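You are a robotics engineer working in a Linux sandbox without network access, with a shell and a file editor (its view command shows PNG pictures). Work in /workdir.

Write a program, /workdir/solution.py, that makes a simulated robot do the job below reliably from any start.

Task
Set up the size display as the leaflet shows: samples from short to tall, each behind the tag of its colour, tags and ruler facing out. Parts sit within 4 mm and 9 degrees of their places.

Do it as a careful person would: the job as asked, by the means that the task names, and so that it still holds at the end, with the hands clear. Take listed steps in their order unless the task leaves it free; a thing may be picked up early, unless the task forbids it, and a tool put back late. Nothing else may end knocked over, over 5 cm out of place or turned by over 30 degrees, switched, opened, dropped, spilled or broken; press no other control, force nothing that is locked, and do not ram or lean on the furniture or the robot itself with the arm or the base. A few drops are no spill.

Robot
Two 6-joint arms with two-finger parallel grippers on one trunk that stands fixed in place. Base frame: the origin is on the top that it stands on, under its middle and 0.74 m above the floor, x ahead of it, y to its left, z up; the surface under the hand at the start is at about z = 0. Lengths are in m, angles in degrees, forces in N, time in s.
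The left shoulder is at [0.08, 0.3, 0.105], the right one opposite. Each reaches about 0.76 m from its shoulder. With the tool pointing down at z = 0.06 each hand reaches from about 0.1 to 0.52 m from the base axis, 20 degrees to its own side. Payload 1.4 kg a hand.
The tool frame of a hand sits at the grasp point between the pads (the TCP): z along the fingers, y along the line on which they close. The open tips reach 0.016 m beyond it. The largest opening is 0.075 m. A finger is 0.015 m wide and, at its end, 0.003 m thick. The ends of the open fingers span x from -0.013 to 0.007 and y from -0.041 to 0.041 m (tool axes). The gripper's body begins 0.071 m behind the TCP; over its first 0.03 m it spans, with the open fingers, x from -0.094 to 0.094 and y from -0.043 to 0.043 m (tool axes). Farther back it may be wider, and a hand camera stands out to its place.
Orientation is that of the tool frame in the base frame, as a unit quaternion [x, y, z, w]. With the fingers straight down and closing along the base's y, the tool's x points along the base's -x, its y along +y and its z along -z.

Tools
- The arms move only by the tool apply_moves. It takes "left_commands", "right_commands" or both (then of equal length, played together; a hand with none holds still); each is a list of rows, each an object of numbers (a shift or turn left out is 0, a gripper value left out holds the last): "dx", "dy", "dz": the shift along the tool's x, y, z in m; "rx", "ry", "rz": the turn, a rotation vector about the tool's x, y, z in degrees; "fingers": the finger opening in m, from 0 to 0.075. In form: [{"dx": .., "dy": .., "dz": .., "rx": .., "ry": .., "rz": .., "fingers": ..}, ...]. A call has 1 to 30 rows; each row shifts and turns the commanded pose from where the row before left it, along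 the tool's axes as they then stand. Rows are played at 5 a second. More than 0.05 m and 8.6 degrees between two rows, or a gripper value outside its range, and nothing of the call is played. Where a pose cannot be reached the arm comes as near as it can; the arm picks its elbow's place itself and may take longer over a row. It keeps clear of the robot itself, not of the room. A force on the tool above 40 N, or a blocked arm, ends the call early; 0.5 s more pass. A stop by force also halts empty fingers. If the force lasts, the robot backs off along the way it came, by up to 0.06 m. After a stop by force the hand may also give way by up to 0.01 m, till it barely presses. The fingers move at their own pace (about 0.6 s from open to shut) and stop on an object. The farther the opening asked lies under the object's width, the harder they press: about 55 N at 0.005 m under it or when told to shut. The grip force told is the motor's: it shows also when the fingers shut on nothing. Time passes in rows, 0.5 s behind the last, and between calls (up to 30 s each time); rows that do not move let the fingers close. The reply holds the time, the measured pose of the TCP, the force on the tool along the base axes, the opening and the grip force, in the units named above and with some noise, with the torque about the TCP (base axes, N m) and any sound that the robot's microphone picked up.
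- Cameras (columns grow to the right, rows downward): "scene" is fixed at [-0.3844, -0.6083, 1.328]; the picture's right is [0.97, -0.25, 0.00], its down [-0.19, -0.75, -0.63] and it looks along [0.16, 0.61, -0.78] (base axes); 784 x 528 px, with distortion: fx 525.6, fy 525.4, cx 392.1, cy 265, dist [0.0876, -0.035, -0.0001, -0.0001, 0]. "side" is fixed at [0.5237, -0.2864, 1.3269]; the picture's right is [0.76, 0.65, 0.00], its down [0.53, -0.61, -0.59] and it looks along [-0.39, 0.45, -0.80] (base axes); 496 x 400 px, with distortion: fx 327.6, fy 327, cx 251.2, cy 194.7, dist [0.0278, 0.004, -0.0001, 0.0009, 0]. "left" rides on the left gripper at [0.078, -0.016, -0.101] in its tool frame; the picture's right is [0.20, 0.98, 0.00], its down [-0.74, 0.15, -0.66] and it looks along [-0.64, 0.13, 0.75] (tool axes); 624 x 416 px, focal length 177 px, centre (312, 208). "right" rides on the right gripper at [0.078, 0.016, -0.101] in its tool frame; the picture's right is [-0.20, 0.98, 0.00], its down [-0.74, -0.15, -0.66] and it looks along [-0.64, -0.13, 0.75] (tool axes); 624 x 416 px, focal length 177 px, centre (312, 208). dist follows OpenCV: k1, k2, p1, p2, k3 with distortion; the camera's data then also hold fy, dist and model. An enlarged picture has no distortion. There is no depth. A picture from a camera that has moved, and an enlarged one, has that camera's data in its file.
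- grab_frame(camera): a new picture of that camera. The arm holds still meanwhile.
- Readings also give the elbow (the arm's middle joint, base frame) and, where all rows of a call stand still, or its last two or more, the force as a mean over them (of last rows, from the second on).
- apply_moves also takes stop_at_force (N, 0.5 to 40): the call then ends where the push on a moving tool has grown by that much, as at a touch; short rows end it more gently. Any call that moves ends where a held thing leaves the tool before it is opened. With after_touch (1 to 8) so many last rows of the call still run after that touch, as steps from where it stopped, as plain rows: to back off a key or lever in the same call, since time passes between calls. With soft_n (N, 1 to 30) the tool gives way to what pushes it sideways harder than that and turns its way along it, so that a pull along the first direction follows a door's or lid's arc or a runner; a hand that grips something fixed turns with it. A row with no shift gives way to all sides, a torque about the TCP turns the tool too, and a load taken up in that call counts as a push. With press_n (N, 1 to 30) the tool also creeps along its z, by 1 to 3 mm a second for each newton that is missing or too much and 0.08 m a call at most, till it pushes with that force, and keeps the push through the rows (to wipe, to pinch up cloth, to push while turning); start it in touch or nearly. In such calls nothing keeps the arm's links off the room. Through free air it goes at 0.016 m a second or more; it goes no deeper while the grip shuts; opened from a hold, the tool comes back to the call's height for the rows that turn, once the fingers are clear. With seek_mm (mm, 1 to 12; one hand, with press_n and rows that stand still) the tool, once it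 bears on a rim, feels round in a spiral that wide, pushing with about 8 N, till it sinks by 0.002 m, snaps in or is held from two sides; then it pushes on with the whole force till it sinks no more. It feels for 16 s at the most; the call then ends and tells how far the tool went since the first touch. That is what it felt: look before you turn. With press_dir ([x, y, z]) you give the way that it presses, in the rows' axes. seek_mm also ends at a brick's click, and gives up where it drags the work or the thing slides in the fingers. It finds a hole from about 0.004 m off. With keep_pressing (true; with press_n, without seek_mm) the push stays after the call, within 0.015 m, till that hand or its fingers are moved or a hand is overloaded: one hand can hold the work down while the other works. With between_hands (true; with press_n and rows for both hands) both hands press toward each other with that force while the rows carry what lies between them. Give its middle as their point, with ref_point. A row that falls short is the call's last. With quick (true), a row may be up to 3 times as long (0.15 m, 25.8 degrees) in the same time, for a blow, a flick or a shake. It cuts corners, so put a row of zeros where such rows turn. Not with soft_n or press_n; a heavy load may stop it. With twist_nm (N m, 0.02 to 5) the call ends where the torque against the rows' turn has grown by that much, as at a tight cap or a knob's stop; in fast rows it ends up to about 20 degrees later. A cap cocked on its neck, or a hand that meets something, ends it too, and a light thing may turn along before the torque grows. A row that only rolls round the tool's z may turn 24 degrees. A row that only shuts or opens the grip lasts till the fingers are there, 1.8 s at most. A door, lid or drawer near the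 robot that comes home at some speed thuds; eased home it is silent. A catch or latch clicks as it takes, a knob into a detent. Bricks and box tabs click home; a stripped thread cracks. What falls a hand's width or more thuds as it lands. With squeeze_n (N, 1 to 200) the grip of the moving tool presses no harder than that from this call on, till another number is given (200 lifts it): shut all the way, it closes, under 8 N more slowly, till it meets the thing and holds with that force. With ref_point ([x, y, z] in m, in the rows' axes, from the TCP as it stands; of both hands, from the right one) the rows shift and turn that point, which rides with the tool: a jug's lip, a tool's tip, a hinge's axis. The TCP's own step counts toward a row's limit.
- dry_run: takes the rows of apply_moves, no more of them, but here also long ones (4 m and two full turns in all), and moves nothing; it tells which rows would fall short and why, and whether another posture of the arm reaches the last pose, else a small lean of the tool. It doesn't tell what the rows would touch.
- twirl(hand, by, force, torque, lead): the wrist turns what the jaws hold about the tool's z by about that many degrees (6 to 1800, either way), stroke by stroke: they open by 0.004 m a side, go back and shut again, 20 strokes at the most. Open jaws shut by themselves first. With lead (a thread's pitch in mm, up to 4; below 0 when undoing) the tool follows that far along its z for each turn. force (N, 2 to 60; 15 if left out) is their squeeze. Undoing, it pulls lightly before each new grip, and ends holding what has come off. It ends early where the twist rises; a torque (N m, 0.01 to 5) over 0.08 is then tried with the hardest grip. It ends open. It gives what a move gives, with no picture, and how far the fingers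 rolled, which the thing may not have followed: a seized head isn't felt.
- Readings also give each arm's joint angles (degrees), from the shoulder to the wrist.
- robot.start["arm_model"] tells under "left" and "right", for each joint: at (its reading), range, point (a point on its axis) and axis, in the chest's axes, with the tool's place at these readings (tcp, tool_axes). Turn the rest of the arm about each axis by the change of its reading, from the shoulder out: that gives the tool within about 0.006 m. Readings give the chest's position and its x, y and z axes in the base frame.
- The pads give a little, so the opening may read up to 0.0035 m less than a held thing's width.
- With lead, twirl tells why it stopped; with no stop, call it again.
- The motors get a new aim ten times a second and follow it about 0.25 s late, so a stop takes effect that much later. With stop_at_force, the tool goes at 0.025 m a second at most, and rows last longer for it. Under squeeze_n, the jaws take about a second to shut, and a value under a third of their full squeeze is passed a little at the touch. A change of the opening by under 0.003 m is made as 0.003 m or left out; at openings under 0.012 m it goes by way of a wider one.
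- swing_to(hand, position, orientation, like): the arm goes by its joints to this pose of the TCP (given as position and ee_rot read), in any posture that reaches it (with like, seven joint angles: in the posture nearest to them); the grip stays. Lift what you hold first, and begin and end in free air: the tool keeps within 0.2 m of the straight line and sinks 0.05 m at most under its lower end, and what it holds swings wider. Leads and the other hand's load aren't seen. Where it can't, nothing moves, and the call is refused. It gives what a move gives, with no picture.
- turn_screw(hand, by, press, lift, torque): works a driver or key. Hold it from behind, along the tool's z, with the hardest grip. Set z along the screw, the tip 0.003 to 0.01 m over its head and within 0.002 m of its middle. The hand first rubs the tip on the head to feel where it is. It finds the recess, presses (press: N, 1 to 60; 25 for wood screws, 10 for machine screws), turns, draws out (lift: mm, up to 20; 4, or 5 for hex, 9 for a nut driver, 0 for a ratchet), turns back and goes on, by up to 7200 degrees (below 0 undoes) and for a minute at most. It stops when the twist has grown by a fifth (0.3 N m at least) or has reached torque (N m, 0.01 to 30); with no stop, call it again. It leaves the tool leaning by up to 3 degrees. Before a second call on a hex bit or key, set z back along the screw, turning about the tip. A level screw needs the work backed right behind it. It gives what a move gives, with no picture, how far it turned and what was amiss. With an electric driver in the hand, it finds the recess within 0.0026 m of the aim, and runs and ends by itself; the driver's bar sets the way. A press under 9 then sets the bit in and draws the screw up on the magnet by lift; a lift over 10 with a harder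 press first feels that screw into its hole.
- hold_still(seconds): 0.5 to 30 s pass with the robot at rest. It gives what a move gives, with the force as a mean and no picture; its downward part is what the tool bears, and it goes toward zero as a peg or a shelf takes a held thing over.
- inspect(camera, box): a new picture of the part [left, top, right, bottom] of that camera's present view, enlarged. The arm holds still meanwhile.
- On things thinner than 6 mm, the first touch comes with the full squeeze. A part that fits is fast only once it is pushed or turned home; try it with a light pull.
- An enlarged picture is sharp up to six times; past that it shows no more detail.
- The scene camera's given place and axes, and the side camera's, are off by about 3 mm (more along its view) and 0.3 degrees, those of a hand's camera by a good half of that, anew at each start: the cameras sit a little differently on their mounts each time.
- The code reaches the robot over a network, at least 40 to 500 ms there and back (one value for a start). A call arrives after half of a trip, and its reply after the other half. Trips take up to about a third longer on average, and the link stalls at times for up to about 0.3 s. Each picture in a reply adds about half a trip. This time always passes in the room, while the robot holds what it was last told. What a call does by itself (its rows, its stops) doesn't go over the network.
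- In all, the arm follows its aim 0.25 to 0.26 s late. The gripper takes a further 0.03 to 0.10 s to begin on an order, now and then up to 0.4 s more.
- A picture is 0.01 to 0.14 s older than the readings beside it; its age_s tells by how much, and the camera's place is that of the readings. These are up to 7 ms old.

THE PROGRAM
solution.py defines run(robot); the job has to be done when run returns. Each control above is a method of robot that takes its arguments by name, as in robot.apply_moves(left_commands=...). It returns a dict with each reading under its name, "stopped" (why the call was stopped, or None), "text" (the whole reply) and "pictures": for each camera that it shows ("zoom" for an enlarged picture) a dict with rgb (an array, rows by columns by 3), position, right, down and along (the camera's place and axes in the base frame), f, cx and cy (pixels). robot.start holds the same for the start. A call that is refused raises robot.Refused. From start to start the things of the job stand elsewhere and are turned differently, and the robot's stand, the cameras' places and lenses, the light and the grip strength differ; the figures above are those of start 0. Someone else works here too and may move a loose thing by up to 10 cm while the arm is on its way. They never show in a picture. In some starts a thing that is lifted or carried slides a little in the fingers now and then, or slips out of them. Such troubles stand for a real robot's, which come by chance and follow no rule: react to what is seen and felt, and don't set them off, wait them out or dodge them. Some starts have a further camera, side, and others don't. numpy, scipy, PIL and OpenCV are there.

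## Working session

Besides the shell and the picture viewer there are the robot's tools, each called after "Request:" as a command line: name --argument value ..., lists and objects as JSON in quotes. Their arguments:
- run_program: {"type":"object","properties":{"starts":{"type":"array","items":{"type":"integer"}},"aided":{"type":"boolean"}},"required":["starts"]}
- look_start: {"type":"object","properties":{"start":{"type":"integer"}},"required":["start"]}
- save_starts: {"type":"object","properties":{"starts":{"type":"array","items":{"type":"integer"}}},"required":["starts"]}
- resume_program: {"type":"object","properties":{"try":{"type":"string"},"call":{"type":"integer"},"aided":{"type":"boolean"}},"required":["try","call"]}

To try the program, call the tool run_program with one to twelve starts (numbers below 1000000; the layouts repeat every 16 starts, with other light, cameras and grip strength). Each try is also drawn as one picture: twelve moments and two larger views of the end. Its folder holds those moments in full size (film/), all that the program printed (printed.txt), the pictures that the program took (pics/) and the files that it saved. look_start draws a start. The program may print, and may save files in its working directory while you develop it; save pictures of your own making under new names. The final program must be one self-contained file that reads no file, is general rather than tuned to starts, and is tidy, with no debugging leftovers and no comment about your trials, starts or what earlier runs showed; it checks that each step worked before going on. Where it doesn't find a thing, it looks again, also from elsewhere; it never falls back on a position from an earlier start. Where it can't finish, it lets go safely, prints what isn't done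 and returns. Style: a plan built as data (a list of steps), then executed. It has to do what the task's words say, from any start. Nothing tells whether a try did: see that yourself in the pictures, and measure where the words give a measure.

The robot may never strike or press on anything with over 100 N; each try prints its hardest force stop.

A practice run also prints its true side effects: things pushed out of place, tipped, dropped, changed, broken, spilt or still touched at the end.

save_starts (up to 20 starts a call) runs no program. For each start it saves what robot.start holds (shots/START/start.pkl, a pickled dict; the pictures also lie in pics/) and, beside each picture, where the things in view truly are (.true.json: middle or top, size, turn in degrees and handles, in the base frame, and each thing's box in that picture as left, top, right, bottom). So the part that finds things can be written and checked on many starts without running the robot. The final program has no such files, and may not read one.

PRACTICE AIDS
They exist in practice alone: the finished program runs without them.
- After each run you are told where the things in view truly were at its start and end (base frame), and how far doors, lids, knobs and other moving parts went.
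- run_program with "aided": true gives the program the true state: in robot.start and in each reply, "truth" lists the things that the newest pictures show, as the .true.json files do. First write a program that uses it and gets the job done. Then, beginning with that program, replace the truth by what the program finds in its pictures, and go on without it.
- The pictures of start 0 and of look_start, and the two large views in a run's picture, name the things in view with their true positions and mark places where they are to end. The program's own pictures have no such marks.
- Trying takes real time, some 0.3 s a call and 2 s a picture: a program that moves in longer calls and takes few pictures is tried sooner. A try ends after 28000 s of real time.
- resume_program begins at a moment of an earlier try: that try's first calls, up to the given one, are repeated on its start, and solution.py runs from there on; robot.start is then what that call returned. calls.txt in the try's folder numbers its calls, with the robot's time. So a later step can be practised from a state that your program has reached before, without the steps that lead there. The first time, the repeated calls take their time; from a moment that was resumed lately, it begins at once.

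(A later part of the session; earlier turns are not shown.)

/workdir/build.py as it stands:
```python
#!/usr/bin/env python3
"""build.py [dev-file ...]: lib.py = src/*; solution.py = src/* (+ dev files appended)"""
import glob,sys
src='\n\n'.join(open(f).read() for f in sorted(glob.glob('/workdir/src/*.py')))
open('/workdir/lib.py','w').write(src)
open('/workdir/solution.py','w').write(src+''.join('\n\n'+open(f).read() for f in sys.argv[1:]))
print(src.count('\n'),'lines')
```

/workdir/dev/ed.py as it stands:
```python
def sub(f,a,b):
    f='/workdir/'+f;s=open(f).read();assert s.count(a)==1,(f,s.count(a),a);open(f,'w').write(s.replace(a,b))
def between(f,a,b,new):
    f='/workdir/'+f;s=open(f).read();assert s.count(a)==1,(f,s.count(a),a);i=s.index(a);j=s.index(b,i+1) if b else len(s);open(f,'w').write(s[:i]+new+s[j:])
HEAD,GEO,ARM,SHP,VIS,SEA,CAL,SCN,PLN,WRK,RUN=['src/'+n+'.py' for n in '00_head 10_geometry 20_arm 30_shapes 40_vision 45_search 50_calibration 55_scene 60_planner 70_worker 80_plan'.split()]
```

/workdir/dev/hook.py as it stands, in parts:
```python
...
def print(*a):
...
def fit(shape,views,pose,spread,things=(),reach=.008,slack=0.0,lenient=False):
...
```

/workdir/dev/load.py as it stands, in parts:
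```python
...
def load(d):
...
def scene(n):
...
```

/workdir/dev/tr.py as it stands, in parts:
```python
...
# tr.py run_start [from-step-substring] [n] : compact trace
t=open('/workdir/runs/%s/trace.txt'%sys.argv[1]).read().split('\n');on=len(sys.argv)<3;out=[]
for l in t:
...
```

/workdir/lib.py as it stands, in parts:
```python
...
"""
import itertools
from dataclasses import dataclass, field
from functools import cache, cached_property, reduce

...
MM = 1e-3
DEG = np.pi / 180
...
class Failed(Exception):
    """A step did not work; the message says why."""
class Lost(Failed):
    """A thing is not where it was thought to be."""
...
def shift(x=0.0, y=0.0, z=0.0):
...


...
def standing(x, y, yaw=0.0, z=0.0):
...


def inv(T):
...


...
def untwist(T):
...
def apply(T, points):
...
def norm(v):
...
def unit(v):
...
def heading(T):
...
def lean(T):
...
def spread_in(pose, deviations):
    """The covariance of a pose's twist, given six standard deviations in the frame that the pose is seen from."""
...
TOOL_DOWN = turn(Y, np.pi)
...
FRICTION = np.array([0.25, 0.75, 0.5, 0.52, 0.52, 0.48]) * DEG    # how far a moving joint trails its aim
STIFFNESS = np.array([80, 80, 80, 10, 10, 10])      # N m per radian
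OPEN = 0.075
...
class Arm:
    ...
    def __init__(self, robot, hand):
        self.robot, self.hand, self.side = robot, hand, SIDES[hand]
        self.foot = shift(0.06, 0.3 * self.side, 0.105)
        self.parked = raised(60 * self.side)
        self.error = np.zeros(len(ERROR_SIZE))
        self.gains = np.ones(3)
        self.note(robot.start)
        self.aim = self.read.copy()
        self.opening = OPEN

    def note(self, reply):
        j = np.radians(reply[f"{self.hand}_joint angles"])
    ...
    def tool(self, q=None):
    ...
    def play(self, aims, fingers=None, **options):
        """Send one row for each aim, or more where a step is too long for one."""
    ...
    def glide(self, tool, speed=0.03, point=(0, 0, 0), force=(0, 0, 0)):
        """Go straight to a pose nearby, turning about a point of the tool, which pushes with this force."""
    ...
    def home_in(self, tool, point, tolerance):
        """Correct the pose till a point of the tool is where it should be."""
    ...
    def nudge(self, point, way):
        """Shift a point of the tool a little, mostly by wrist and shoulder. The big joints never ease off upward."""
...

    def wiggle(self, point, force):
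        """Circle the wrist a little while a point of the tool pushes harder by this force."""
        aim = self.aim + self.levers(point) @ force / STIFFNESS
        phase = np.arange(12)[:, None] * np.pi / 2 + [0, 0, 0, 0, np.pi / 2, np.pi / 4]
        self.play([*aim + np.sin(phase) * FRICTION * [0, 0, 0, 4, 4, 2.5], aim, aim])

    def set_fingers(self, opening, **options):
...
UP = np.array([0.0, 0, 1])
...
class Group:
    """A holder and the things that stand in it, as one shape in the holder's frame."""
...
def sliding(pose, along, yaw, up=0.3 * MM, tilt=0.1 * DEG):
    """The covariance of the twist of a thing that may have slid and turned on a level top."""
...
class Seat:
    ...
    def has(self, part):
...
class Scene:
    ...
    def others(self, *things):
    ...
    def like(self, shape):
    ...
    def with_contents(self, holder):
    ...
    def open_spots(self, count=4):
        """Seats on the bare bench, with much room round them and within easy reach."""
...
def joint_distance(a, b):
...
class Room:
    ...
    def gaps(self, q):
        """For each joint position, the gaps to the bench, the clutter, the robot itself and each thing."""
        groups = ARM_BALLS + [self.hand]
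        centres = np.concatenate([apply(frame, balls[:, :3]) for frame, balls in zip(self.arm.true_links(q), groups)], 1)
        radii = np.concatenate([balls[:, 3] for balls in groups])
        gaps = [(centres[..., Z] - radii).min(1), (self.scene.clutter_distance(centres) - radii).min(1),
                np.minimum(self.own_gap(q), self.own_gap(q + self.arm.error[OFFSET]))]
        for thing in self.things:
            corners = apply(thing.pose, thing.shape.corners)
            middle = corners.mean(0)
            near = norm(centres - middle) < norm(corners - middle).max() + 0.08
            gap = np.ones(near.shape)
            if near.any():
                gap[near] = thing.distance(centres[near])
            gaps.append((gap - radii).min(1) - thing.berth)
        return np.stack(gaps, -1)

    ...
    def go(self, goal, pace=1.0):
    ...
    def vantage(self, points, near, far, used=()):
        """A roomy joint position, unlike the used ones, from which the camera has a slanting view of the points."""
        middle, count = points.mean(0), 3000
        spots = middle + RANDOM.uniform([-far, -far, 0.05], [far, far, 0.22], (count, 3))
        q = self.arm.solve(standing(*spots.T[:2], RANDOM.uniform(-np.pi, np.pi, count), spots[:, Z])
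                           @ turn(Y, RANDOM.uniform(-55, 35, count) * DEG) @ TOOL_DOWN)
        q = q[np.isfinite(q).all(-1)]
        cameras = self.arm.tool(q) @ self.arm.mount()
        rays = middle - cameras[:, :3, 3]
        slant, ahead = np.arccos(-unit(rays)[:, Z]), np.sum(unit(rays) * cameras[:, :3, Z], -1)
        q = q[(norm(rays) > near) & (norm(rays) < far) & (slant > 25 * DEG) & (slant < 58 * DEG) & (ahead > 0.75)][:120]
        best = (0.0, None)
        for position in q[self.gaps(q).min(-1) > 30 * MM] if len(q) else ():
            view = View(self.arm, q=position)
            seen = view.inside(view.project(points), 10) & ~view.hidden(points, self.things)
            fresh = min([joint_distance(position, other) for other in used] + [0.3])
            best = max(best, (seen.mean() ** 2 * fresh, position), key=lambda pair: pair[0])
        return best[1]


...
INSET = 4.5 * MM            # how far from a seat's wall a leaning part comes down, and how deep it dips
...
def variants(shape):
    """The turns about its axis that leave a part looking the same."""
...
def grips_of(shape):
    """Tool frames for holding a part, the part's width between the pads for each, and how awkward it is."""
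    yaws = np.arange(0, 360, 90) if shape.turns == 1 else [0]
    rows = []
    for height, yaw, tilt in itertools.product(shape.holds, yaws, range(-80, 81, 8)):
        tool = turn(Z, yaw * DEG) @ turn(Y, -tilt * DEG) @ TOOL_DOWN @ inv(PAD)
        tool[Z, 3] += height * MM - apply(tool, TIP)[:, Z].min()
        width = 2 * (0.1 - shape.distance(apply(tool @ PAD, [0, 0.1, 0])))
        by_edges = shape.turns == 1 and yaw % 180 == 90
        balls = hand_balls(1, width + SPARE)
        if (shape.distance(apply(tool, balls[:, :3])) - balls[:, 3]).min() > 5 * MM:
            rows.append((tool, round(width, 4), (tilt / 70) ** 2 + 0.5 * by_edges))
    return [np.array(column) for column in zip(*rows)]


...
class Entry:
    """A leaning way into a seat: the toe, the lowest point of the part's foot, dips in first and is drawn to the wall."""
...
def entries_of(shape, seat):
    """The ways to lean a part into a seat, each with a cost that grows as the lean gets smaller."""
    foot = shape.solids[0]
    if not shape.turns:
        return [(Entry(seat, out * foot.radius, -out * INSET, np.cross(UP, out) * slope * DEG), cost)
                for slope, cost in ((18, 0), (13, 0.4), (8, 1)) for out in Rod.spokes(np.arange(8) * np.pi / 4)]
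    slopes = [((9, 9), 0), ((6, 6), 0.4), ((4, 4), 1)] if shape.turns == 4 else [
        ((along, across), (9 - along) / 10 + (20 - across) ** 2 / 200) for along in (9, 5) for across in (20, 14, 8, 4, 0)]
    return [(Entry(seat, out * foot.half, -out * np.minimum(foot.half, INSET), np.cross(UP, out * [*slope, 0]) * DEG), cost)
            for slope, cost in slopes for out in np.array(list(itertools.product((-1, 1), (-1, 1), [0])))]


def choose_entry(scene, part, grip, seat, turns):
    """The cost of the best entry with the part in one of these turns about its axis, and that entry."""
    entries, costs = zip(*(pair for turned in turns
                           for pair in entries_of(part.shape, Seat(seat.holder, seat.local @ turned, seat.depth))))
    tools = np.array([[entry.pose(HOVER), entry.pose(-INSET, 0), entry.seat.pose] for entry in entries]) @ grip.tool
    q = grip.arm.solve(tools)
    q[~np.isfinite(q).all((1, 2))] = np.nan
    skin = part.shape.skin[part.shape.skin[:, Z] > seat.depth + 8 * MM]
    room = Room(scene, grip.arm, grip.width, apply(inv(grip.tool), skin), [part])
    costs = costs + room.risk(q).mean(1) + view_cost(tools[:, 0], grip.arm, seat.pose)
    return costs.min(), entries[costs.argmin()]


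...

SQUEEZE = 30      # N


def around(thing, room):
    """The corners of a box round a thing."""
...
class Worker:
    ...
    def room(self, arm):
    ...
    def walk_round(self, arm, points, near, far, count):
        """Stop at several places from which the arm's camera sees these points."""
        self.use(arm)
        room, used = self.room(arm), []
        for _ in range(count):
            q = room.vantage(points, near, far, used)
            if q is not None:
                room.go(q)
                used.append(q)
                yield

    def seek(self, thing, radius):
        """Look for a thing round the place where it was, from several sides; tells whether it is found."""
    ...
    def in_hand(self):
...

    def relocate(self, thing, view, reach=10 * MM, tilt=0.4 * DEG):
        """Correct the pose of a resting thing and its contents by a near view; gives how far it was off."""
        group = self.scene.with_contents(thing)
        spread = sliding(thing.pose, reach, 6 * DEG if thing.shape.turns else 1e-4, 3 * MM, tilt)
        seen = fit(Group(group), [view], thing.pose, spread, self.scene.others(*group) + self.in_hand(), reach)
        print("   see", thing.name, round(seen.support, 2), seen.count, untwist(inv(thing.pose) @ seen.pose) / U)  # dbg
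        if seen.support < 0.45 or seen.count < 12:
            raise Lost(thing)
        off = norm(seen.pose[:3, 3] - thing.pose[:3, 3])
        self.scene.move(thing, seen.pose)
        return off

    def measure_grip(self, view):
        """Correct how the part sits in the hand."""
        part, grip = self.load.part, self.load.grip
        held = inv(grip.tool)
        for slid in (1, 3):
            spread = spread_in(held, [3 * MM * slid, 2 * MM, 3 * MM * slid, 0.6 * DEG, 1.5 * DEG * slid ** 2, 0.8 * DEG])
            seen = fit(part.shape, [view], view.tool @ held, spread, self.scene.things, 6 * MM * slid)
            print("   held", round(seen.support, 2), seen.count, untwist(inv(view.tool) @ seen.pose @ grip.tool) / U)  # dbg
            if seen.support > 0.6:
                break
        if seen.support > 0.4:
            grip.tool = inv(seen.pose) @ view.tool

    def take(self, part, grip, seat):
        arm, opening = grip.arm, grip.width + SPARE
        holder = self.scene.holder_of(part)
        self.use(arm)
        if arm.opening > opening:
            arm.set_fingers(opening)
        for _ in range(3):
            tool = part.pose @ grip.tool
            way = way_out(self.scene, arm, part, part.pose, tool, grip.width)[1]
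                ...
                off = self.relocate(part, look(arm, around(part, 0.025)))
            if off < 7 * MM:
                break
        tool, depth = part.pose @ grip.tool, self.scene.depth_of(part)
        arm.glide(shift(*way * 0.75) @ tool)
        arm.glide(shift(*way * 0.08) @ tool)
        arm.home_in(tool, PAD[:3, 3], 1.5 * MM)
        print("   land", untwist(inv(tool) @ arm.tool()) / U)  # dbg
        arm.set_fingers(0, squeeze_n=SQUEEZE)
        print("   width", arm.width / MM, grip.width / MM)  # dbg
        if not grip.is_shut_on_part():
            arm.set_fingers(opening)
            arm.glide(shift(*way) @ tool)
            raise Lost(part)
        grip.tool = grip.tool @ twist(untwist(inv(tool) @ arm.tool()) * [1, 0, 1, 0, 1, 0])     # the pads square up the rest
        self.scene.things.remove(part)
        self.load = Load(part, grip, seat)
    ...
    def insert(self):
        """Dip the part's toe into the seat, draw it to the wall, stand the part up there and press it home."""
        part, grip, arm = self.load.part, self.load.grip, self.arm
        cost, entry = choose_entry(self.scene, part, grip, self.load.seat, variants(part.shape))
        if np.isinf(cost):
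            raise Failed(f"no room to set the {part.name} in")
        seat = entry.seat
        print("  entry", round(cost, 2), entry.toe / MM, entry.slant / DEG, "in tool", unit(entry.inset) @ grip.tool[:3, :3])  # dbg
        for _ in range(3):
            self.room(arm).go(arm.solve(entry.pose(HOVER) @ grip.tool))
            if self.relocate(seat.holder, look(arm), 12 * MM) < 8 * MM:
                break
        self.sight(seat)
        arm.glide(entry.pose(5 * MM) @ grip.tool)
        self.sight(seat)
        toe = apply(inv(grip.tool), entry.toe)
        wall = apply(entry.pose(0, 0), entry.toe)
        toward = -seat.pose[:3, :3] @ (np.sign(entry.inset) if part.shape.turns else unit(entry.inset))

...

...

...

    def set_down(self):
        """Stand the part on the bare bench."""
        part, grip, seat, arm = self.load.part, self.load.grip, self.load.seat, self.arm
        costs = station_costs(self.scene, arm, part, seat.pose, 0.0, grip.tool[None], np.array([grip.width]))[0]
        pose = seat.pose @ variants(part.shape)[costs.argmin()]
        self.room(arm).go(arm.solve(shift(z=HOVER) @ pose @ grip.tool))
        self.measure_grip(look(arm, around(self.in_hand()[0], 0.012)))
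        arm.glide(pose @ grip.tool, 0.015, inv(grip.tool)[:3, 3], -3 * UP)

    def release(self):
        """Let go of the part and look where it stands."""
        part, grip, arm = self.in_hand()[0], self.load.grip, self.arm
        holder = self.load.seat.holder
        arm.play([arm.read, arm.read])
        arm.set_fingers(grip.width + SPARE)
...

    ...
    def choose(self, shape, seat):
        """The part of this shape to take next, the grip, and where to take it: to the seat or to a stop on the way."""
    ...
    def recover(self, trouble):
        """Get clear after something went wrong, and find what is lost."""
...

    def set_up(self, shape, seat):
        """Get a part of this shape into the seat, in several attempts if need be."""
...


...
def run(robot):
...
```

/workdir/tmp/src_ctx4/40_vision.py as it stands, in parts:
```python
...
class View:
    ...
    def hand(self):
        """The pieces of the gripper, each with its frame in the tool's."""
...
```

```bash
cd /workdir/dev; python3 - <<'E'
from ed import *
# arm: barred postures, sway
sub(ARM,'''        self.opening = OPEN
''','''        self.opening = OPEN
        self.barred = []      # joint positions that the robot would not take
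''')
sub(ARM,'''                self.aim = self.read.copy()
                raise''','''                self.aim = self.read.copy()
                if not reply["stopped"]:
                    self.barred.append(aims[min(norm(aims - self.read).argmin() + 1, len(aims) - 1)])
                raise''')
sub(ARM,'''    def wiggle(self''','''    def sway(self, point, force, push=(0, 0, 0)):
        """Let a point of the tool push to and fro with this force, and for good with that one."""
        levers = self.levers(point)
        aim, swing = self.aim + levers @ push / STIFFNESS, levers @ force / STIFFNESS
        swing[3:5] += np.clip(swing[3:5] / (0.5 * DEG), -1, 1) * FRICTION[3:5]
        self.play([*aim + np.array([0.4, 0.8, 1, 0.4, -0.4, -0.8, -1, -0.4, 0.4, 0.6, 0, 0])[:, None] * swing])

    def wiggle(self''')
sub(PLN,'''        for thing in self.things:
            corners = apply(thing.pose''','''        gaps += [joint_distance(q, barred) - 10 * MM for barred in self.arm.barred]
        for thing in self.things:
            corners = apply(thing.pose''')
between(PLN,'''    slopes = [((9, 9), 0)''','''def choose_entry''','''    if shape.turns == 4:
        return [(Entry(seat, out * foot.half, -out * INSET, np.cross(UP, out) * slope * DEG), cost)
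                for slope, cost in ((9, 0), (6, 0.4), (4, 1)) for out in np.array(list(itertools.product((-1, 1), (-1, 1), [0])))]
    return [(Entry(seat, out * foot.half, -out * INSET, np.cross(UP, out) * slope * DEG), cost)
            for slope, cost in ((13, 0), (10, 0.4), (7, 1.2)) for out in np.array([(-1, 0, 0), (1, 0, 0)])]


''')
sub(PLN,"(tilt / 70) ** 2 + 0.5 * by_edges","(tilt / 70) ** 2 + by_edges")
sub(PLN,"q = q[np.isfinite(q).all(-1)]\n        cameras","q = q[np.isfinite(q).all(-1) & (spots[:, X] > 0.03)]\n        cameras")
# worker
sub(WRK,'''SQUEEZE = 30      # N


''','')
sub(WRK,'''            q = room.vantage(points, near, far, used)
            if q is not None:
                room.go(q)
                used.append(q)
                yield
''','''            q = room.vantage(points, near, far, used)
            if q is not None:
                used.append(q)
                with suppress(Failed):
                    room.go(q)
                    yield
''')
sub(HEAD,"import itertools\n","import itertools\nfrom contextlib import suppress\n")
between(WRK,'    def relocate(self','    def take(self','''    def relocate(self, thing, view, reach=10 * MM, tilt=0.4 * DEG):
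        """Correct the pose of a resting thing and its contents by a near view; gives how far it was off."""
        group = [inner for inner in self.scene.with_contents(thing) if inner is thing or inner.shape.height < 0.05]
        spread = sliding(thing.pose, reach, 6 * DEG if thing.shape.turns else 1e-4, 3 * MM, tilt)
        seen = fit(Group(group), [view], thing.pose, spread, self.scene.others(*group) + self.in_hand(), reach, lenient=True)
        print("   see", thing.name, round(seen.support, 2), seen.count, untwist(inv(thing.pose) @ seen.pose) / U)  # dbg
        if seen.support < 0.5 or seen.count < 12:
            raise Lost(thing)
        off = norm(seen.pose[:3, 3] - thing.pose[:3, 3])
        self.scene.move(thing, seen.pose)
        return off

    def measure_grip(self, view):
        """Correct how the part sits in the hand."""
        part, grip = self.load.part, self.load.grip
        held, best = inv(grip.tool), 0.25
        for slid in (1, 3):
            spread = spread_in(held, [2 * MM * slid, 1 * MM, 2 * MM * slid, 0.6 * DEG, 1.5 * DEG * slid ** 2, 0.8 * DEG])
            seen = fit(part.shape, [view], view.tool @ held, spread, self.scene.things, 6 * MM * slid, lenient=True)
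            print("   held", round(seen.support, 2), seen.count, untwist(inv(view.tool) @ seen.pose @ inv(held)) / U)  # dbg
            if seen.support > best + 0.15:
                grip.tool, best = inv(seen.pose) @ view.tool, seen.support
            if best > 0.8:
                break

''')
sub(WRK,"arm.set_fingers(0, squeeze_n=SQUEEZE)","arm.set_fingers(0)")
between(WRK,'''        toward = -seat.pose[:3, :3]''','''    def set_down(self)''','''        toward = -seat.pose[:3, :3] @ entry.inset / INSET
        across = seat.pose[:3, Y] if part.shape.turns == 1 else unit(toward)

        def off():
            return apply(arm.tool(), toe) - wall

        def dbg(tag):  # dbg
            print("    ", tag, off() @ seat.pose[:3, :3] / MM, untwist(inv(seat.pose) @ arm.tool() @ inv(grip.tool))[3:] / DEG, (arm.aim - arm.read) / DEG)  # dbg

        arm.home_in(entry.pose(1.5 * MM) @ grip.tool, toe, 0.7 * MM)
        dbg("over")  # dbg
        arm.nudge(toe, -UP * (off()[Z] + INSET + 0.5 * MM))
        dbg("dip ")  # dbg
        for force in (0.8, 1.6, 2.4, 3.2):
            if off()[Z] < -2.5 * MM:
                break
            arm.sway(toe, force * across)
            dbg("sway")  # dbg
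        if off()[Z] > -2.5 * MM:
            raise Failed(f"the {part.name} missed its seat")
        arm.nudge(toe, (1 - off() @ toward / (toward @ toward * MM)) * MM * toward - UP * np.clip(off()[Z] + INSET, 0, 0.5 * MM))
        dbg("wall")  # dbg
        arm.sway(toe, 0.2 * across, 0.9 * toward)
        dbg("push")  # dbg
        home = seat.pose @ grip.tool
        arm.glide(shift(z=max(seat.depth + off()[Z] - 3 * MM, 0)) @ home, 0.015, toe, 1.1 * toward - 2 * UP)
        dbg("up  ")  # dbg
        arm.glide(home, 0.015, toe, -4 * UP)
        dbg("home")  # dbg
        for _ in range(2):
            if off()[Z] + seat.depth > 2 * MM:
                arm.wiggle(toe, -2 * UP)
                dbg("wigg")  # dbg
        if off()[Z] + seat.depth > 3.5 * MM:
            raise Failed(f"the {part.name} did not go in")
        return seat.pose

''')
sub(WRK,'''        """Dip the part's toe into the seat, draw it to the wall, stand the part up there and press it home."""''','''        """Dip the part's toe into the seat, draw it to the wall, stand the part up there and press it home. Gives its pose."""''')
sub(WRK,'''        """Stand the part on the bare bench."""''','''        """Stand the part on the bare bench. Gives its pose."""''')
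sub(WRK,'''inv(grip.tool)[:3, 3], -3 * UP)
''','''inv(grip.tool)[:3, 3], -3 * UP)
        return standing(*self.in_hand()[0].pose[:2, 3], heading(pose))
''')
sub(WRK,'''    def release(self):
        """Let go of the part and look where it stands."""
        part, grip, arm = self.in_hand()[0], self.load.grip, self.arm
        holder = self.load.seat.holder
''','''    def release(self, pose):
        """Let go of the part at this pose and look how it stands."""
        part, grip, holder, arm = self.load.part, self.load.grip, self.load.seat.holder, self.arm
        part.pose = pose
''')
between(WRK,'    def set_up(self',None,'''    def put_aside(self):
        """Stand whatever is in the hand on the bench."""
        for seat in self.scene.open_spots():
            if self.load:
                with suppress(Failed):
                    self.load.seat = seat
                    self.release(self.set_down())

    def set_up(self, shape, seat):
        """Get a part of this shape into the seat, in several attempts if need be."""
        trouble = None
        for _ in range(8):
            try:
                if trouble:
                    print("  TROUBLE", trouble)  # dbg
                    self.recover(trouble)
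                if not self.load:
                    if found := [part for part in self.scene.like(shape) if seat.has(part)]:
                        found[0].pose = seat.pose
                        self.placed.append(found[0])
                        return
                    move = self.choose(shape, seat)
                    print("  take", move[0].name, move[0].pose[:3, 3] / MM, move[1].arm.hand, round(move[1].cost, 2), round(lean(move[1].tool @ TOOL_DOWN) / DEG), round(move[1].width / MM), move[2] is seat)  # dbg
                    self.take(*move)
                self.release(self.insert() if self.load.seat.depth else self.set_down())
                trouble = None
            except Failed as failure:
                trouble = failure
        with suppress(Failed):
            self.recover(None)
        self.put_aside()
        raise Failed(trouble or "it does not stay in its place")
''')
sub(WRK,'''        pose = seat.pose @ variants(part.shape)[costs.argmin()]
''','''        if np.isinf(costs.min()):
            raise Failed(f"no room to set the {part.name} down")
        pose = seat.pose @ variants(part.shape)[costs.argmin()]
''')
E
cd ..; python3 build.py dev/hook.py; cat > dev/mon.sh <<'E'
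while true; do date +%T; ps -eo pcpu,rss,time,args --sort=-pcpu | head -5 | cut -c1-120; sleep 60; done
E
nohup bash dev/mon.sh > tmp/mon.txt 2>&1 &
cd dev; export OMP_NUM_THREADS=1; cat t_plan.py | head -30; timeout 500 python3 t_plan.py 0 8 2>&1 | tail -40 | cut -c1-150
```

```text
1746 lines
from load import *
import time,lib
lib.print=lambda *a:None
def job(n):
    S=pickle.load(open(f'/workdir/tmp/fake{n}.pkl','rb'));B=S.board
    for t in S.things:
        t.shape={'board':BOARD}.get(t.name) or ALLSHAPES[t.name]
    W=Worker.__new__(Worker);W.scene=S;W.arms=S.arms;W.arm=S.arms[0];W.load=None;W.placed=[]
    for a in S.arms:
        a.read=a.parked=raised(60*a.side);a.opening=.012
        def travel(w,pace=1,a=a): a.read=w[-1]
        a.travel=travel
    out=[];t0=time.time()
    for step in PLAN:
        seat=step.seat(B)
        try:
            while True:
                part,g,to=W.choose(step.shape,seat);a=g.arm;W.use(a);a.opening=g.width+SPARE;a.width=g.width
                T=part.pose@g.tool;w=way_out(S,a,part,part.pose,T,g.width)[1];W.room(a).go(a.solve(shift(*w)@T))
                a.read=a.solve(shift(z=S.depth_of(part)+HOVER)@T);S.things.remove(part);W.load=Load(part,g,to)
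                c,e=choose_entry(S,part,g,to,variants(part.shape));W.room(a).go(a.solve(e.pose(HOVER)@g.tool))
                part.pose=e.seat.pose;S.things.append(part);W.load=None;T=part.pose@g.tool
                a.read=a.solve(shift(*way_out(S,a,part,part.pose,T,g.width)[1])@T)
                out.append('%s%d%s %.1f/%d'%(a.hand[0],lean(g.tool@TOOL_DOWN)/DEG,'E' if part.shape.turns==1 and g.width>.01 else '',g.cost,norm(e.slant)/DEG)+('' if to is seat else ' VIA'))
                if to is seat: W.placed.append(part);break
        except Failed as e: out.append(step.what+' '+str(e));W.load=None
    print(n,'|'.join(out),' %ds'%(time.time()-t0),flush=True)
for n in map(int,sys.argv[1:]): job(n)
Traceback (most recent call last):
  File "/workdir/dev/t_plan.py", line 28, in <module>
    for n in map(int,sys.argv[1:]): job(n)
                                    ~~~^^^
  File "/workdir/dev/t_plan.py", line 18, in job
    part,g,to=W.choose(step.shape,seat);a=g.arm;W.use(a);a.opening=g.width+SPARE;a.width=g.width
              ~~~~~~~~^^^^^^^^^^^^^^^^^
  File "/workdir/lib.py", line 1656, in choose
    moves = [(grip.cost, part, grip, seat) for part, start in starts if (grip := choose_grip(self.scene, part, start, seat))]
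                                                                                 ~~~~~~~~~~~^^^^^^^^^^^^^^^^^^^^^^^^^^^^^^^
  File "/workdir/lib.py", line 1368, in choose_grip
    first, last = (station_costs(scene, arm, part, *station, tools, widths) for station in (start, (seat.pose, seat.depth)))
    ^^^^^^^^^^^
  File "/workdir/lib.py", line 1368, in <genexpr>
    first, last = (station_costs(scene, arm, part, *station, tools, widths) for station in (start, (seat.pose, seat.depth)))
                   ~~~~~~~~~~~~~^^^^^^^^^^^^^^^^^^^^^^^^^^^^^^^^^^^^^^^^^^^
  File "/workdir/lib.py", line 1319, in station_costs
    costs[alike] = Room(scene, arm, width + SPARE, ignore=[part]).risk(q[:, alike]).sum(0)
                   ~~~~~~~~~~~~~~~~~~~~~~~~~~~~~~~~~~~~~~~~~~~~~~~~~~~^^^^^^^^^^^^^
  File "/workdir/lib.py", line 1163, in risk
    gaps = self.gaps(flat[reached])
  File "/workdir/lib.py", line 1138, in gaps
    gaps += [joint_distance(q, barred) - 10 * MM for barred in self.arm.barred]
                                                               ^^^^^^^^^^^^^^^
AttributeError: 'Arm' object has no attribute 'barred'. Did you mean: 'parked'?
```

```bash
cd /workdir/dev; export OMP_NUM_THREADS=1; sed -i 's/a.read=a.parked=raised(60\*a.side);/a.barred=[];a.read=a.parked=raised(60*a.side);/' t_plan.py; (python3 t_plan.py 0 2 3 5 > ../tmp/p1.txt 2>&1 &  python3 t_plan.py 8 11 6 9 > ../tmp/p2.txt 2>&1; wait); cat ../tmp/p1.txt ../tmp/p2.txt | cut -c1-330
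```

```text
0 l7 1.5/12|l7 1.6/12|l7 1.6/12|l15 1.7/12|l24 2.8/12|l24 0.9/18|l7 0.8/18|l7 0.8/18|l7 0.8/18|l24 0.9/18|l0 2.1/13|l7 1.9/13|l24 1.9/13|l32 2.2/13|l24 3.0/13|r32 2.9/13  22s
2 l7 1.5/12|l15 1.6/12|l7 1.7/12|l7 1.8/12|l32 2.5/12|l15 0.8/18|l7 0.7/18|l7 0.8/18|l40 1.1/18|l24 0.9/18|l15 1.4/13|l7 3.9/13|l7 2.1/13|l15 2.8/13|l24 3.2/13|l15 2.2/13  26s
3 l7 1.5/12|l15 1.7/12|l7 1.8/12|l7 2.2/12|l32 2.8/12|l7 0.8/18|l15 0.9/18|l7 0.8/18|l7 0.9/18|l15 0.9/18|l32E 3.5/13 VIA|l0 1.7/13|l0 2.1/13|l31 11.3/13|l24 2.3/13|l7 4.9/13|l7 3.0/13  35s
5 l7 1.5/12|l15 1.7/12|l15 1.6/12|l24 2.0/12|l31 5.0/12|r24 0.9/18|r15 0.9/18|r32 1.1/18|r15 1.0/18|r15 0.9/18|l15 1.1/13|l7 1.9/13|l24 1.8/13|r7 2.2/13|r15 2.8/13|r32 2.9/13  18s
8 l15 1.5/12|l7 1.7/12|l32 2.3/12|l7 2.5/12|l7 3.0/12|l7 1.2/18|l32 1.0/18|l15 0.8/18|l15 1.0/18|l24 0.9/18|l24 6.9/7|l7 3.1/13|l7 3.0/13|l32 2.7/13|l15 4.3/13|l24 5.0/13  29s
11 l7 1.5/12|l15 1.6/12|r24 1.7/12|l24 1.7/12|l32 1.9/12|r24 0.9/18|r24 0.9/18|r15 0.9/18|r15 1.0/18|r24 0.9/18|l32 1.2/13|l7 1.9/13|l24 1.8/13|r7 2.2/13|r15 2.8/13|r32 2.9/13  20s
6 l15 1.6/12|l15 1.6/12|l15 1.7/12|l15 1.9/12|l32 2.0/12|l15 0.8/18|l24 0.9/18|l15 0.8/18|l24 1.1/18|l24 0.9/18|l32 1.9/13|l0 2.4/13|l7 2.1/13|l15 2.5/13|l15 2.9/13|l15 2.5/13  19s
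9 l15 1.5/12|l15 1.7/12|l7 1.8/12|l24 2.0/12|l15 1.7/12|l24 1.0/18|l15 0.9/18|l24 0.9/18|l15 1.2/18|l24 0.9/18|l40 1.8/13|l7 2.2/13|l7 2.1/13|l24 2.5/13|l15 3.0/13|l7 2.8/13  20s
```

Request:
run_program --starts '[82,83,85,86,88,91]' --aided true

```text
start 82: the program ran to its end; ended at 1298 s after 675 calls; force stops 0; side effects: none; picture: runs/018_start82/film.png
truly, at the start (base frame, m): display board middle [0.374, 0.176, 0.014], turned 87.0 degrees; short ruler middle [0.257, 0.329, 0.087], turned -88.0 degrees; plinth middle [0.152, 0.174, 0.014], turned 48.0 degrees; key light middle [0.477, 0.031, 0.027], turned -130.0 degrees; size tag middle [0.263, 0.12, 0.032], turned -88.0 degrees; plinth middle [0.329, 0.488, 0.014], turned 97.0 degrees; pill capsule middle [0.178, 0.064, 0.034], turned 22.0 degrees; size tag middle [0.256, 0.279, 0.032], turned -88.0 degrees; plinth middle [0.418, 0.46, 0.014], turned 125.0 degrees; match case middle [0.197, -0.068, 0.042], turned 7.0 degrees; size tag middle [0.265, 0.068, 0.032], turned -88.0 degrees; plinth middle [0.238, 0.405, 0.014], turned -54.0 degrees; monocular middle [0.503, -0.108, 0.05], turned -122.0 degrees; size tag middle [0.258, 0.226, 0.032], turned -88.0 degrees; plinth middle [0.569, 0.477, 0.014], turned -90.0 degrees; penlight middle [0.355, -0.045, 0.066], turned -90.0 degrees
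truly, at the end (base frame, m): display board middle [0.374, 0.176, 0.014], turned 87.0 degrees; short ruler middle [0.348, 0.042, 0.091], turned 87.0 degrees; plinth middle [0.355, 0.197, 0.034], turned 87.0 degrees; key light middle [0.349, 0.093, 0.057], turned -149.0 degrees; size tag middle [0.41, 0.089, 0.036], turned 87.0 degrees; plinth middle [0.35, 0.092, 0.034], turned 87.0 degrees; pill capsule middle [0.352, 0.145, 0.064], turned -41.0 degrees; size tag middle [0.413, 0.142, 0.036], turned 87.0 degrees; plinth middle [0.352, 0.145, 0.034], turned -3.0 degrees; match case middle [0.354, 0.197, 0.072], turned -27.0 degrees; size tag middle [0.415, 0.194, 0.036], turned 88.0 degrees; plinth middle [0.358, 0.251, 0.034], turned -93.0 degrees; monocular middle [0.357, 0.251, 0.08], turned -53.0 degrees; size tag middle [0.418, 0.247, 0.036], turned 87.0 degrees; plinth middle [0.569, 0.477, 0.014], turned -90.0 degrees; penlight middle [0.426, 0.576, 0.012], turned 96.0 degrees
Not done: the plinth 5, as it was not found
Not done: the penlight, as it was not found
troubles 14

start 83: the program ran to its end; ended at 1357 s after 463 calls; force stops 0; side effects: none; picture: runs/018_start83/film.png
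truly, at the start (base frame, m): display board middle [0.342, 0.284, 0.014], turned 83.0 degrees; short ruler middle [0.153, 0.359, 0.087], turned -85.0 degrees; plinth middle [-0.022, 0.228, 0.014], turned -86.0 degrees; key light middle [0.223, -0.098, 0.027], turned -168.0 degrees; size tag middle [0.168, 0.15, 0.032], turned -85.0 degrees; plinth middle [0.447, 0.491, 0.014], turned 22.0 degrees; pill capsule middle [0.23, 0.178, 0.034], turned -25.0 degrees; size tag middle [0.155, 0.309, 0.032], turned -85.0 degrees; plinth middle [0.049, 0.455, 0.014], turned -159.0 degrees; match case middle [0.235, 0.111, 0.042], turned -3.0 degrees; size tag middle [0.173, 0.097, 0.032], turned -85.0 degrees; plinth middle [0.134, 0.511, 0.014], turned -149.0 degrees; monocular middle [0.112, -0.054, 0.05], turned -123.0 degrees; size tag middle [0.16, 0.256, 0.032], turned -85.0 degrees; plinth middle [0.312, 0.488, 0.014], turned -6.0 degrees; penlight middle [0.251, 0.018, 0.066], turned -90.0 degrees
truly, at the end (base frame, m): display board middle [0.342, 0.284, 0.014], turned 83.0 degrees; short ruler middle [0.148, 0.358, 0.087], turned -85.0 degrees; plinth middle [-0.022, 0.228, 0.014], turned -86.0 degrees; key light middle [0.223, -0.098, 0.027], turned -168.0 degrees; size tag middle [0.168, 0.15, 0.032], turned -85.0 degrees; plinth middle [0.447, 0.491, 0.014], turned 22.0 degrees; pill capsule middle [0.23, 0.178, 0.034], turned -25.0 degrees; size tag middle [0.155, 0.309, 0.032], turned -85.0 degrees; plinth middle [0.049, 0.455, 0.014], turned -159.0 degrees; match case middle [0.235, 0.111, 0.042], turned -3.0 degrees; size tag middle [0.173, 0.097, 0.032], turned -85.0 degrees; plinth middle [0.134, 0.511, 0.014], turned -149.0 degrees; monocular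 middle [0.1, 0.028, 0.013], turned 46.0 degrees; size tag middle [0.159, 0.256, 0.032], turned -85.0 degrees; plinth middle [0.312, 0.488, 0.014], turned -6.0 degrees; penlight middle [0.251, 0.018, 0.066], turned -90.0 degrees
Not done: the plinth 1, as the right arm stopped short (out of reach)
Not done: the plinth 2, as the right arm stopped short (out of reach)
Not done: the plinth 3, as the right arm stopped short (out of reach)
Not done: the plinth 4, as the right arm stopped short (out of reach)
Not done: the plinth 5, as the right arm stopped short (out of reach)
Not done: the key light, as the right arm stopped short (out of reach)
Not done: the pill capsule, as the right arm stopped short (out of reach)
Not done: the match case, as the right arm stopped short (out of reach)
Not done: the monocular, as it was not found
Not done: the penlight, as the right arm stopped short (out of reach)
Not done: the ruler, as it was not found
Not done: the key light's tag, as it was not found
Not done: the pill capsule's tag, as it was not found
Not done: the match case's tag, as it was not found
Not done: the monocular's tag, as it was not found
Not done: the penlight's tag, as it was not found
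^^^
  File "solution.py", line 232, in play
    raise Failed(f"the {self.hand} arm stopped short ({reply['stopped'] or 'out of reach'})")
<run_path>.Failed: the right arm stopped short (out of reach)

troubles 112

start 85: the program ran to its end; ended at 1322 s after 688 calls; force stops 0; side effects: none; picture: runs/018_start85/film.png
truly, at the start (base frame, m): display board middle [0.33, 0.04, 0.014], turned -83.0 degrees; short ruler middle [0.207, 0.165, 0.087], turned -90.0 degrees; key light middle [0.157, -0.172, 0.027], turned -156.0 degrees; size tag middle [0.205, -0.044, 0.032], turned -90.0 degrees; plinth middle [0.114, 0.141, 0.014], turned 172.0 degrees; pill capsule middle [0.454, -0.284, 0.034], turned 127.0 degrees; size tag middle [0.205, 0.115, 0.032], turned -90.0 degrees; plinth middle [0.349, 0.26, 0.014], turned -37.0 degrees; match case middle [0.087, -0.04, 0.042], turned 68.0 degrees; size tag middle [0.205, -0.097, 0.032], turned -90.0 degrees; plinth middle [0.42, 0.285, 0.014], turned 80.0 degrees; monocular middle [0.116, -0.112, 0.05], turned -30.0 degrees; size tag middle [0.205, 0.062, 0.032], turned -90.0 degrees; plinth middle [0.338, 0.366, 0.014], turned 39.0 degrees; penlight middle [0.305, -0.195, 0.066], turned -90.0 degrees; size tag middle [0.205, 0.009, 0.032], turned -90.0 degrees
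truly, at the end (base frame, m): display board middle [0.33, 0.04, 0.014], turned -83.0 degrees; short ruler middle [0.334, 0.177, 0.091], turned -83.0 degrees; plinth middle [0.364, -0.084, 0.034], turned -173.0 degrees; key light middle [0.339, 0.126, 0.057], turned 136.0 degrees; size tag middle [0.28, 0.12, 0.036], turned -83.0 degrees; plinth middle [0.358, -0.032, 0.034], turned 97.0 degrees; pill capsule middle [0.345, 0.074, 0.064], turned -106.0 degrees; size tag middle [0.286, 0.067, 0.036], turned -84.0 degrees; plinth middle [0.345, 0.074, 0.034], turned -83.0 degrees; match case middle [0.351, 0.023, 0.072], turned 151.0 degrees; size tag middle [0.292, 0.014, 0.036], turned -83.0 degrees; plinth middle [0.351, 0.022, 0.034], turned -83.0 degrees; monocular middle [0.358, -0.032, 0.08], turned 37.0 degrees; size tag middle [0.298, -0.038, 0.036], turned -83.0 degrees; plinth middle [0.339, 0.126, 0.034], turned 97.0 degrees; penlight middle [0.363, -0.084, 0.091], turned -37.0 degrees
troubles 1

start 86: the program ran to its end; ended at 1387 s after 655 calls; force stops 0; side effects: size tag1 is still touched; picture: runs/018_start86/film.png
truly, at the start (base frame, m): display board middle [0.44, 0.294, 0.014], turned -99.0 degrees; short ruler middle [0.312, 0.39, 0.087], turned -88.0 degrees; plinth middle [0.275, 0.694, 0.014], turned -135.0 degrees; key light middle [0.305, -0.073, 0.027], turned 106.0 degrees; size tag middle [0.316, 0.181, 0.032], turned -88.0 degrees; plinth middle [0.088, 0.453, 0.014], turned 157.0 degrees; pill capsule middle [0.486, -0.031, 0.034], turned 30.0 degrees; size tag middle [0.311, 0.34, 0.032], turned -88.0 degrees; plinth middle [0.373, 0.53, 0.014], turned 1.0 degrees; match case middle [0.229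, 0.161, 0.042], turned 37.0 degrees; size tag middle [0.317, 0.128, 0.032], turned -88.0 degrees; plinth middle [0.559, 0.563, 0.014], turned -91.0 degrees; monocular middle [0.095, 0.084, 0.05], turned 61.0 degrees; size tag middle [0.313, 0.287, 0.032], turned -88.0 degrees; plinth middle [0.349, 0.605, 0.014], turned -159.0 degrees; penlight middle [0.34, 0.054, 0.066], turned -87.0 degrees
truly, at the end (base frame, m): display board middle [0.44, 0.294, 0.014], turned -99.0 degrees; short ruler middle [0.315, 0.391, 0.087], turned -90.0 degrees; plinth middle [0.472, 0.376, 0.034], turned -99.0 degrees; key light middle [0.471, 0.376, 0.057], turned -174.0 degrees; size tag middle [0.414, 0.384, 0.036], turned -99.0 degrees; plinth middle [0.448, 0.218, 0.034], turned -9.0 degrees; pill capsule middle [0.463, 0.323, 0.064], turned 35.0 degrees; size tag middle [0.132, 0.461, 0.27], turned -119.0 degrees; plinth middle [0.464, 0.322, 0.034], turned -9.0 degrees; match case middle [0.455, 0.27, 0.072], turned -4.0 degrees; size tag middle [0.316, 0.128, 0.032], turned -90.0 degrees; plinth middle [0.305, 0.495, 0.014], turned -89.0 degrees; monocular middle [0.448, 0.217, 0.08], turned 111.0 degrees; size tag middle [0.316, 0.287, 0.032], turned -90.0 degrees; plinth middle [0.456, 0.27, 0.034], turned 81.0 degrees; penlight middle [0.486, 0.13, 0.032], turned 142.0 degrees
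Not done: the plinth 5, as no room to set the plinth in
Not done: the penlight, as it was not found
Not done: the ruler, as the tag rack is not where it was
Not done: the pill capsule's tag, as no room to set the pill capsule's tag in
troubles 30

start 88: the program ran to its end; ended at 1317 s after 677 calls; force stops 0; side effects: none; picture: runs/018_start88/film.png
truly, at the start (base frame, m): display board middle [0.458, 0.353, 0.014], turned 87.0 degrees; short ruler middle [0.236, 0.507, 0.087], turned -87.0 degrees; plinth middle [0.418, 0.603, 0.014], turned 145.0 degrees; key light middle [0.119, 0.183, 0.027], turned 114.0 degrees; size tag middle [0.245, 0.298, 0.032], turned -87.0 degrees; plinth middle [0.204, 0.577, 0.014], turned 21.0 degrees; pill capsule middle [0.503, 0.044, 0.034], turned -57.0 degrees; size tag middle [0.237, 0.457, 0.032], turned -87.0 degrees; plinth middle [0.129, 0.409, 0.014], turned -72.0 degrees; match case middle [0.32, 0.38, 0.042], turned 100.0 degrees; size tag middle [0.247, 0.245, 0.032], turned -87.0 degrees; plinth middle [0.283, 0.671, 0.014], turned 145.0 degrees; monocular middle [0.185, 0.141, 0.05], turned -122.0 degrees; size tag middle [0.24, 0.404, 0.032], turned -87.0 degrees; plinth middle [0.378, 0.801, 0.014], turned -116.0 degrees; penlight middle [0.352, 0.145, 0.066], turned -92.0 degrees
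truly, at the end (base frame, m): display board middle [0.458, 0.353, 0.014], turned 87.0 degrees; short ruler middle [0.427, 0.22, 0.09], turned 87.0 degrees; plinth middle [0.432, 0.269, 0.034], turned 87.0 degrees; key light middle [0.432, 0.269, 0.057], turned 95.0 degrees; size tag middle [0.492, 0.266, 0.036], turned 86.0 degrees; plinth middle [0.439, 0.376, 0.034], turned 87.0 degrees; pill capsule middle [0.435, 0.323, 0.064], turned -31.0 degrees; size tag middle [0.496, 0.319, 0.036], turned 86.0 degrees; plinth middle [0.441, 0.429, 0.034], turned 87.0 degrees; match case middle [0.439, 0.376, 0.072], turned 7.0 degrees; size tag middle [0.499, 0.372, 0.036], turned 87.0 degrees; plinth middle [0.435, 0.323, 0.034], turned 177.0 degrees; monocular middle [0.441, 0.429, 0.08], turned 69.0 degrees; size tag middle [0.161, 0.554, 0.002], turned 1.0 degrees; plinth middle [0.365, 0.829, 0.014], turned -131.0 degrees; penlight middle [0.356, 0.787, 0.012], turned 113.0 degrees
Not done: the plinth 5, as it is out of reach
Not done: the penlight, as it was not found
Not done: the monocular's tag, as no room to set the monocular's tag in
troubles 24

start 91: the program ran to its end; ended at 1911 s after 925 calls; force stops 0; side effects: none; picture: runs/018_start91/film.png
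truly, at the start (base frame, m): display board middle [0.364, 0.0, 0.014], turned -93.0 degrees; short ruler middle [0.24, 0.141, 0.087], turned -92.0 degrees; plinth middle [0.141, 0.009, 0.014], turned 127.0 degrees; key light middle [0.256, -0.376, 0.027], turned 38.0 degrees; size tag middle [0.233, -0.067, 0.032], turned -92.0 degrees; plinth middle [0.512, 0.307, 0.014], turned 142.0 degrees; pill capsule middle [0.469, -0.294, 0.034], turned 166.0 degrees; size tag middle [0.237, 0.091, 0.032], turned -92.0 degrees; plinth middle [0.414, 0.258, 0.014], turned -98.0 degrees; match case middle [0.144, -0.067, 0.042], turned -97.0 degrees; size tag middle [0.231, -0.12, 0.032], turned -92.0 degrees; plinth middle [0.213, 0.318, 0.014], turned -86.0 degrees; monocular middle [0.143, -0.177, 0.05], turned -109.0 degrees; size tag middle [0.236, 0.039, 0.032], turned -92.0 degrees; plinth middle [0.48, -0.031, 0.014], turned -85.0 degrees; penlight middle [0.355, -0.245, 0.066], turned -90.0 degrees
truly, at the end (base frame, m): display board middle [0.364, 0.0, 0.014], turned -93.0 degrees; short ruler middle [0.393, 0.134, 0.09], turned -93.0 degrees; plinth middle [0.378, -0.128, 0.034], turned 88.0 degrees; key light middle [0.387, 0.083, 0.057], turned -159.0 degrees; size tag middle [0.328, 0.086, 0.036], turned -93.0 degrees; plinth middle [0.385, 0.03, 0.034], turned -2.0 degrees; pill capsule middle [0.388, 0.033, 0.06], turned 134.0 degrees; size tag middle [0.326, 0.033, 0.036], turned -93.0 degrees; plinth middle [0.387, 0.083, 0.034], turned 177.0 degrees; match case middle [0.382, -0.023, 0.072], turned -114.0 degrees; size tag middle [0.322, -0.02, 0.036], turned -93.0 degrees; plinth middle [0.381, -0.076, 0.034], turned 87.0 degrees; monocular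 middle [0.381, -0.076, 0.08], turned -36.0 degrees; size tag middle [0.321, -0.073, 0.036], turned -93.0 degrees; plinth middle [0.383, -0.023, 0.034], turned -3.0 degrees; penlight middle [0.378, -0.129, 0.091], turned -46.0 degrees
Not done: the pill capsule, as it was not found
troubles 16
```

```bash
cd /workdir; pkill -f mon.sh; sed -n '30,42p' tmp/mon.txt; cat > dev/tb.py <<'E'
import sys,re
# tb.py run... : troubles per step
for d in sys.argv[1:]:
    out=[];step=''
    for l in open('/workdir/runs/%s/trace.txt'%d):
        if 'STEP' in l: step=l.split('STEP')[1].strip();new=True
        elif 'TROUBLE' in l:
            t=l.split('TROUBLE')[1].strip().replace('the ','').replace(' is not where it was',' LOST')
            if out and out[-1][1]==t and not new: out[-1][2]+=1
            else: out.append([('['+step+'] ' if new else '')+l.split()[0],t,1])
            new=False
    print(d,'; '.join('%s %s%s'%(a,t,' x%d'%n if n>1 else '') for a,t,n in out)[:1100])
E
python3 dev/tb.py 018_start{82,85,86,88,91}; python3 - <<'E'
import re,glob,collections
# dips and sways
C=collections.defaultdict(list)
for f in glob.glob('/workdir/runs/018*/trace.txt'):
    step='';n=None
    for l in open(f):
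        if 'STEP' in l: step=l.split('STEP')[1].strip();k='tag' if 'tag' in step else 'plinth' if 'plinth' in step else step
        if ' over ' in l: n=0;w=0
        if ' sway ' in l: n+=1
        if ' wigg ' in l: C[k][-1]+='w'
        if ' wall ' in l: C[k].append(str(n))
        if 'TROUBLE' in l and 'missed' in l: C[k].append('MISS')
        if 'TROUBLE' in l and 'not go in' in l: C[k][-1]+='JAM'
for k,v in C.items(): print(k,' '.join(v))
E
```

```text
23:08:55
%CPU   RSS     TIME COMMAND
23:09:55
%CPU   RSS     TIME COMMAND
018_start82 [plinth 5] 332 it was not found x7; [penlight] 474 penlight LOST; 485 it was not found x6
018_start85 [ruler] 503 ruler did not go in
018_start86 [plinth 5] 292 plinth missed its seat x2; 310 no room to set plinth in x5; [pill capsule] 381 pill capsule missed its seat; [match case] 428 match case missed its seat; [penlight] 514 penlight LOST; 528 it was not found x6; [ruler] 532 tag rack LOST x7; [pill capsule's tag] 645 no room to set pill capsule's tag in x7
018_start88 [plinth 2] 169 plinth LOST; 204 plinth did not go in; [plinth 5] 274 it is out of reach x7; [penlight] 425 penlight LOST; 437 it was not found x6; [ruler] 510 display board LOST; [monocular's tag] 628 no room to set monocular's tag in x7
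018_start91 [plinth 3] 248 plinth missed its seat; [pill capsule] 391 pill capsule missed its seat x5; 476 pill capsule did not go in; 498 pill capsule LOST; [match case] 542 match case missed its seat; [monocular] 587 monocular missed its seat x2; [pill capsule's tag] 747 pill capsule's tag missed its seat; [match case's tag] 796 match case's tag missed its seat x2; [monocular's tag] 854 monocular's tag missed its seat x2
plinth 2 0 MISS 0 1 0 0 0 1 0 0 0 0 0 1 MISS MISS 0 1 0 0 1 0wwJAM 0 0 0
key light 2 1 0 0 0
pill capsule MISS MISS MISS MISS MISS 0wwJAM 0w 0 MISS 0 0 0
match case MISS 0 0 MISS 0 0 0
monocular MISS MISS 3 0 0 0 0
penlight 0 0 0 0 0
ruler 1 0wwJAM 4 0 0 0
tag 1 MISS 0 MISS MISS 0 MISS MISS 1ww 0 0 0 0 0 0 0 0 0 0 0 0 0 0 3 0
```

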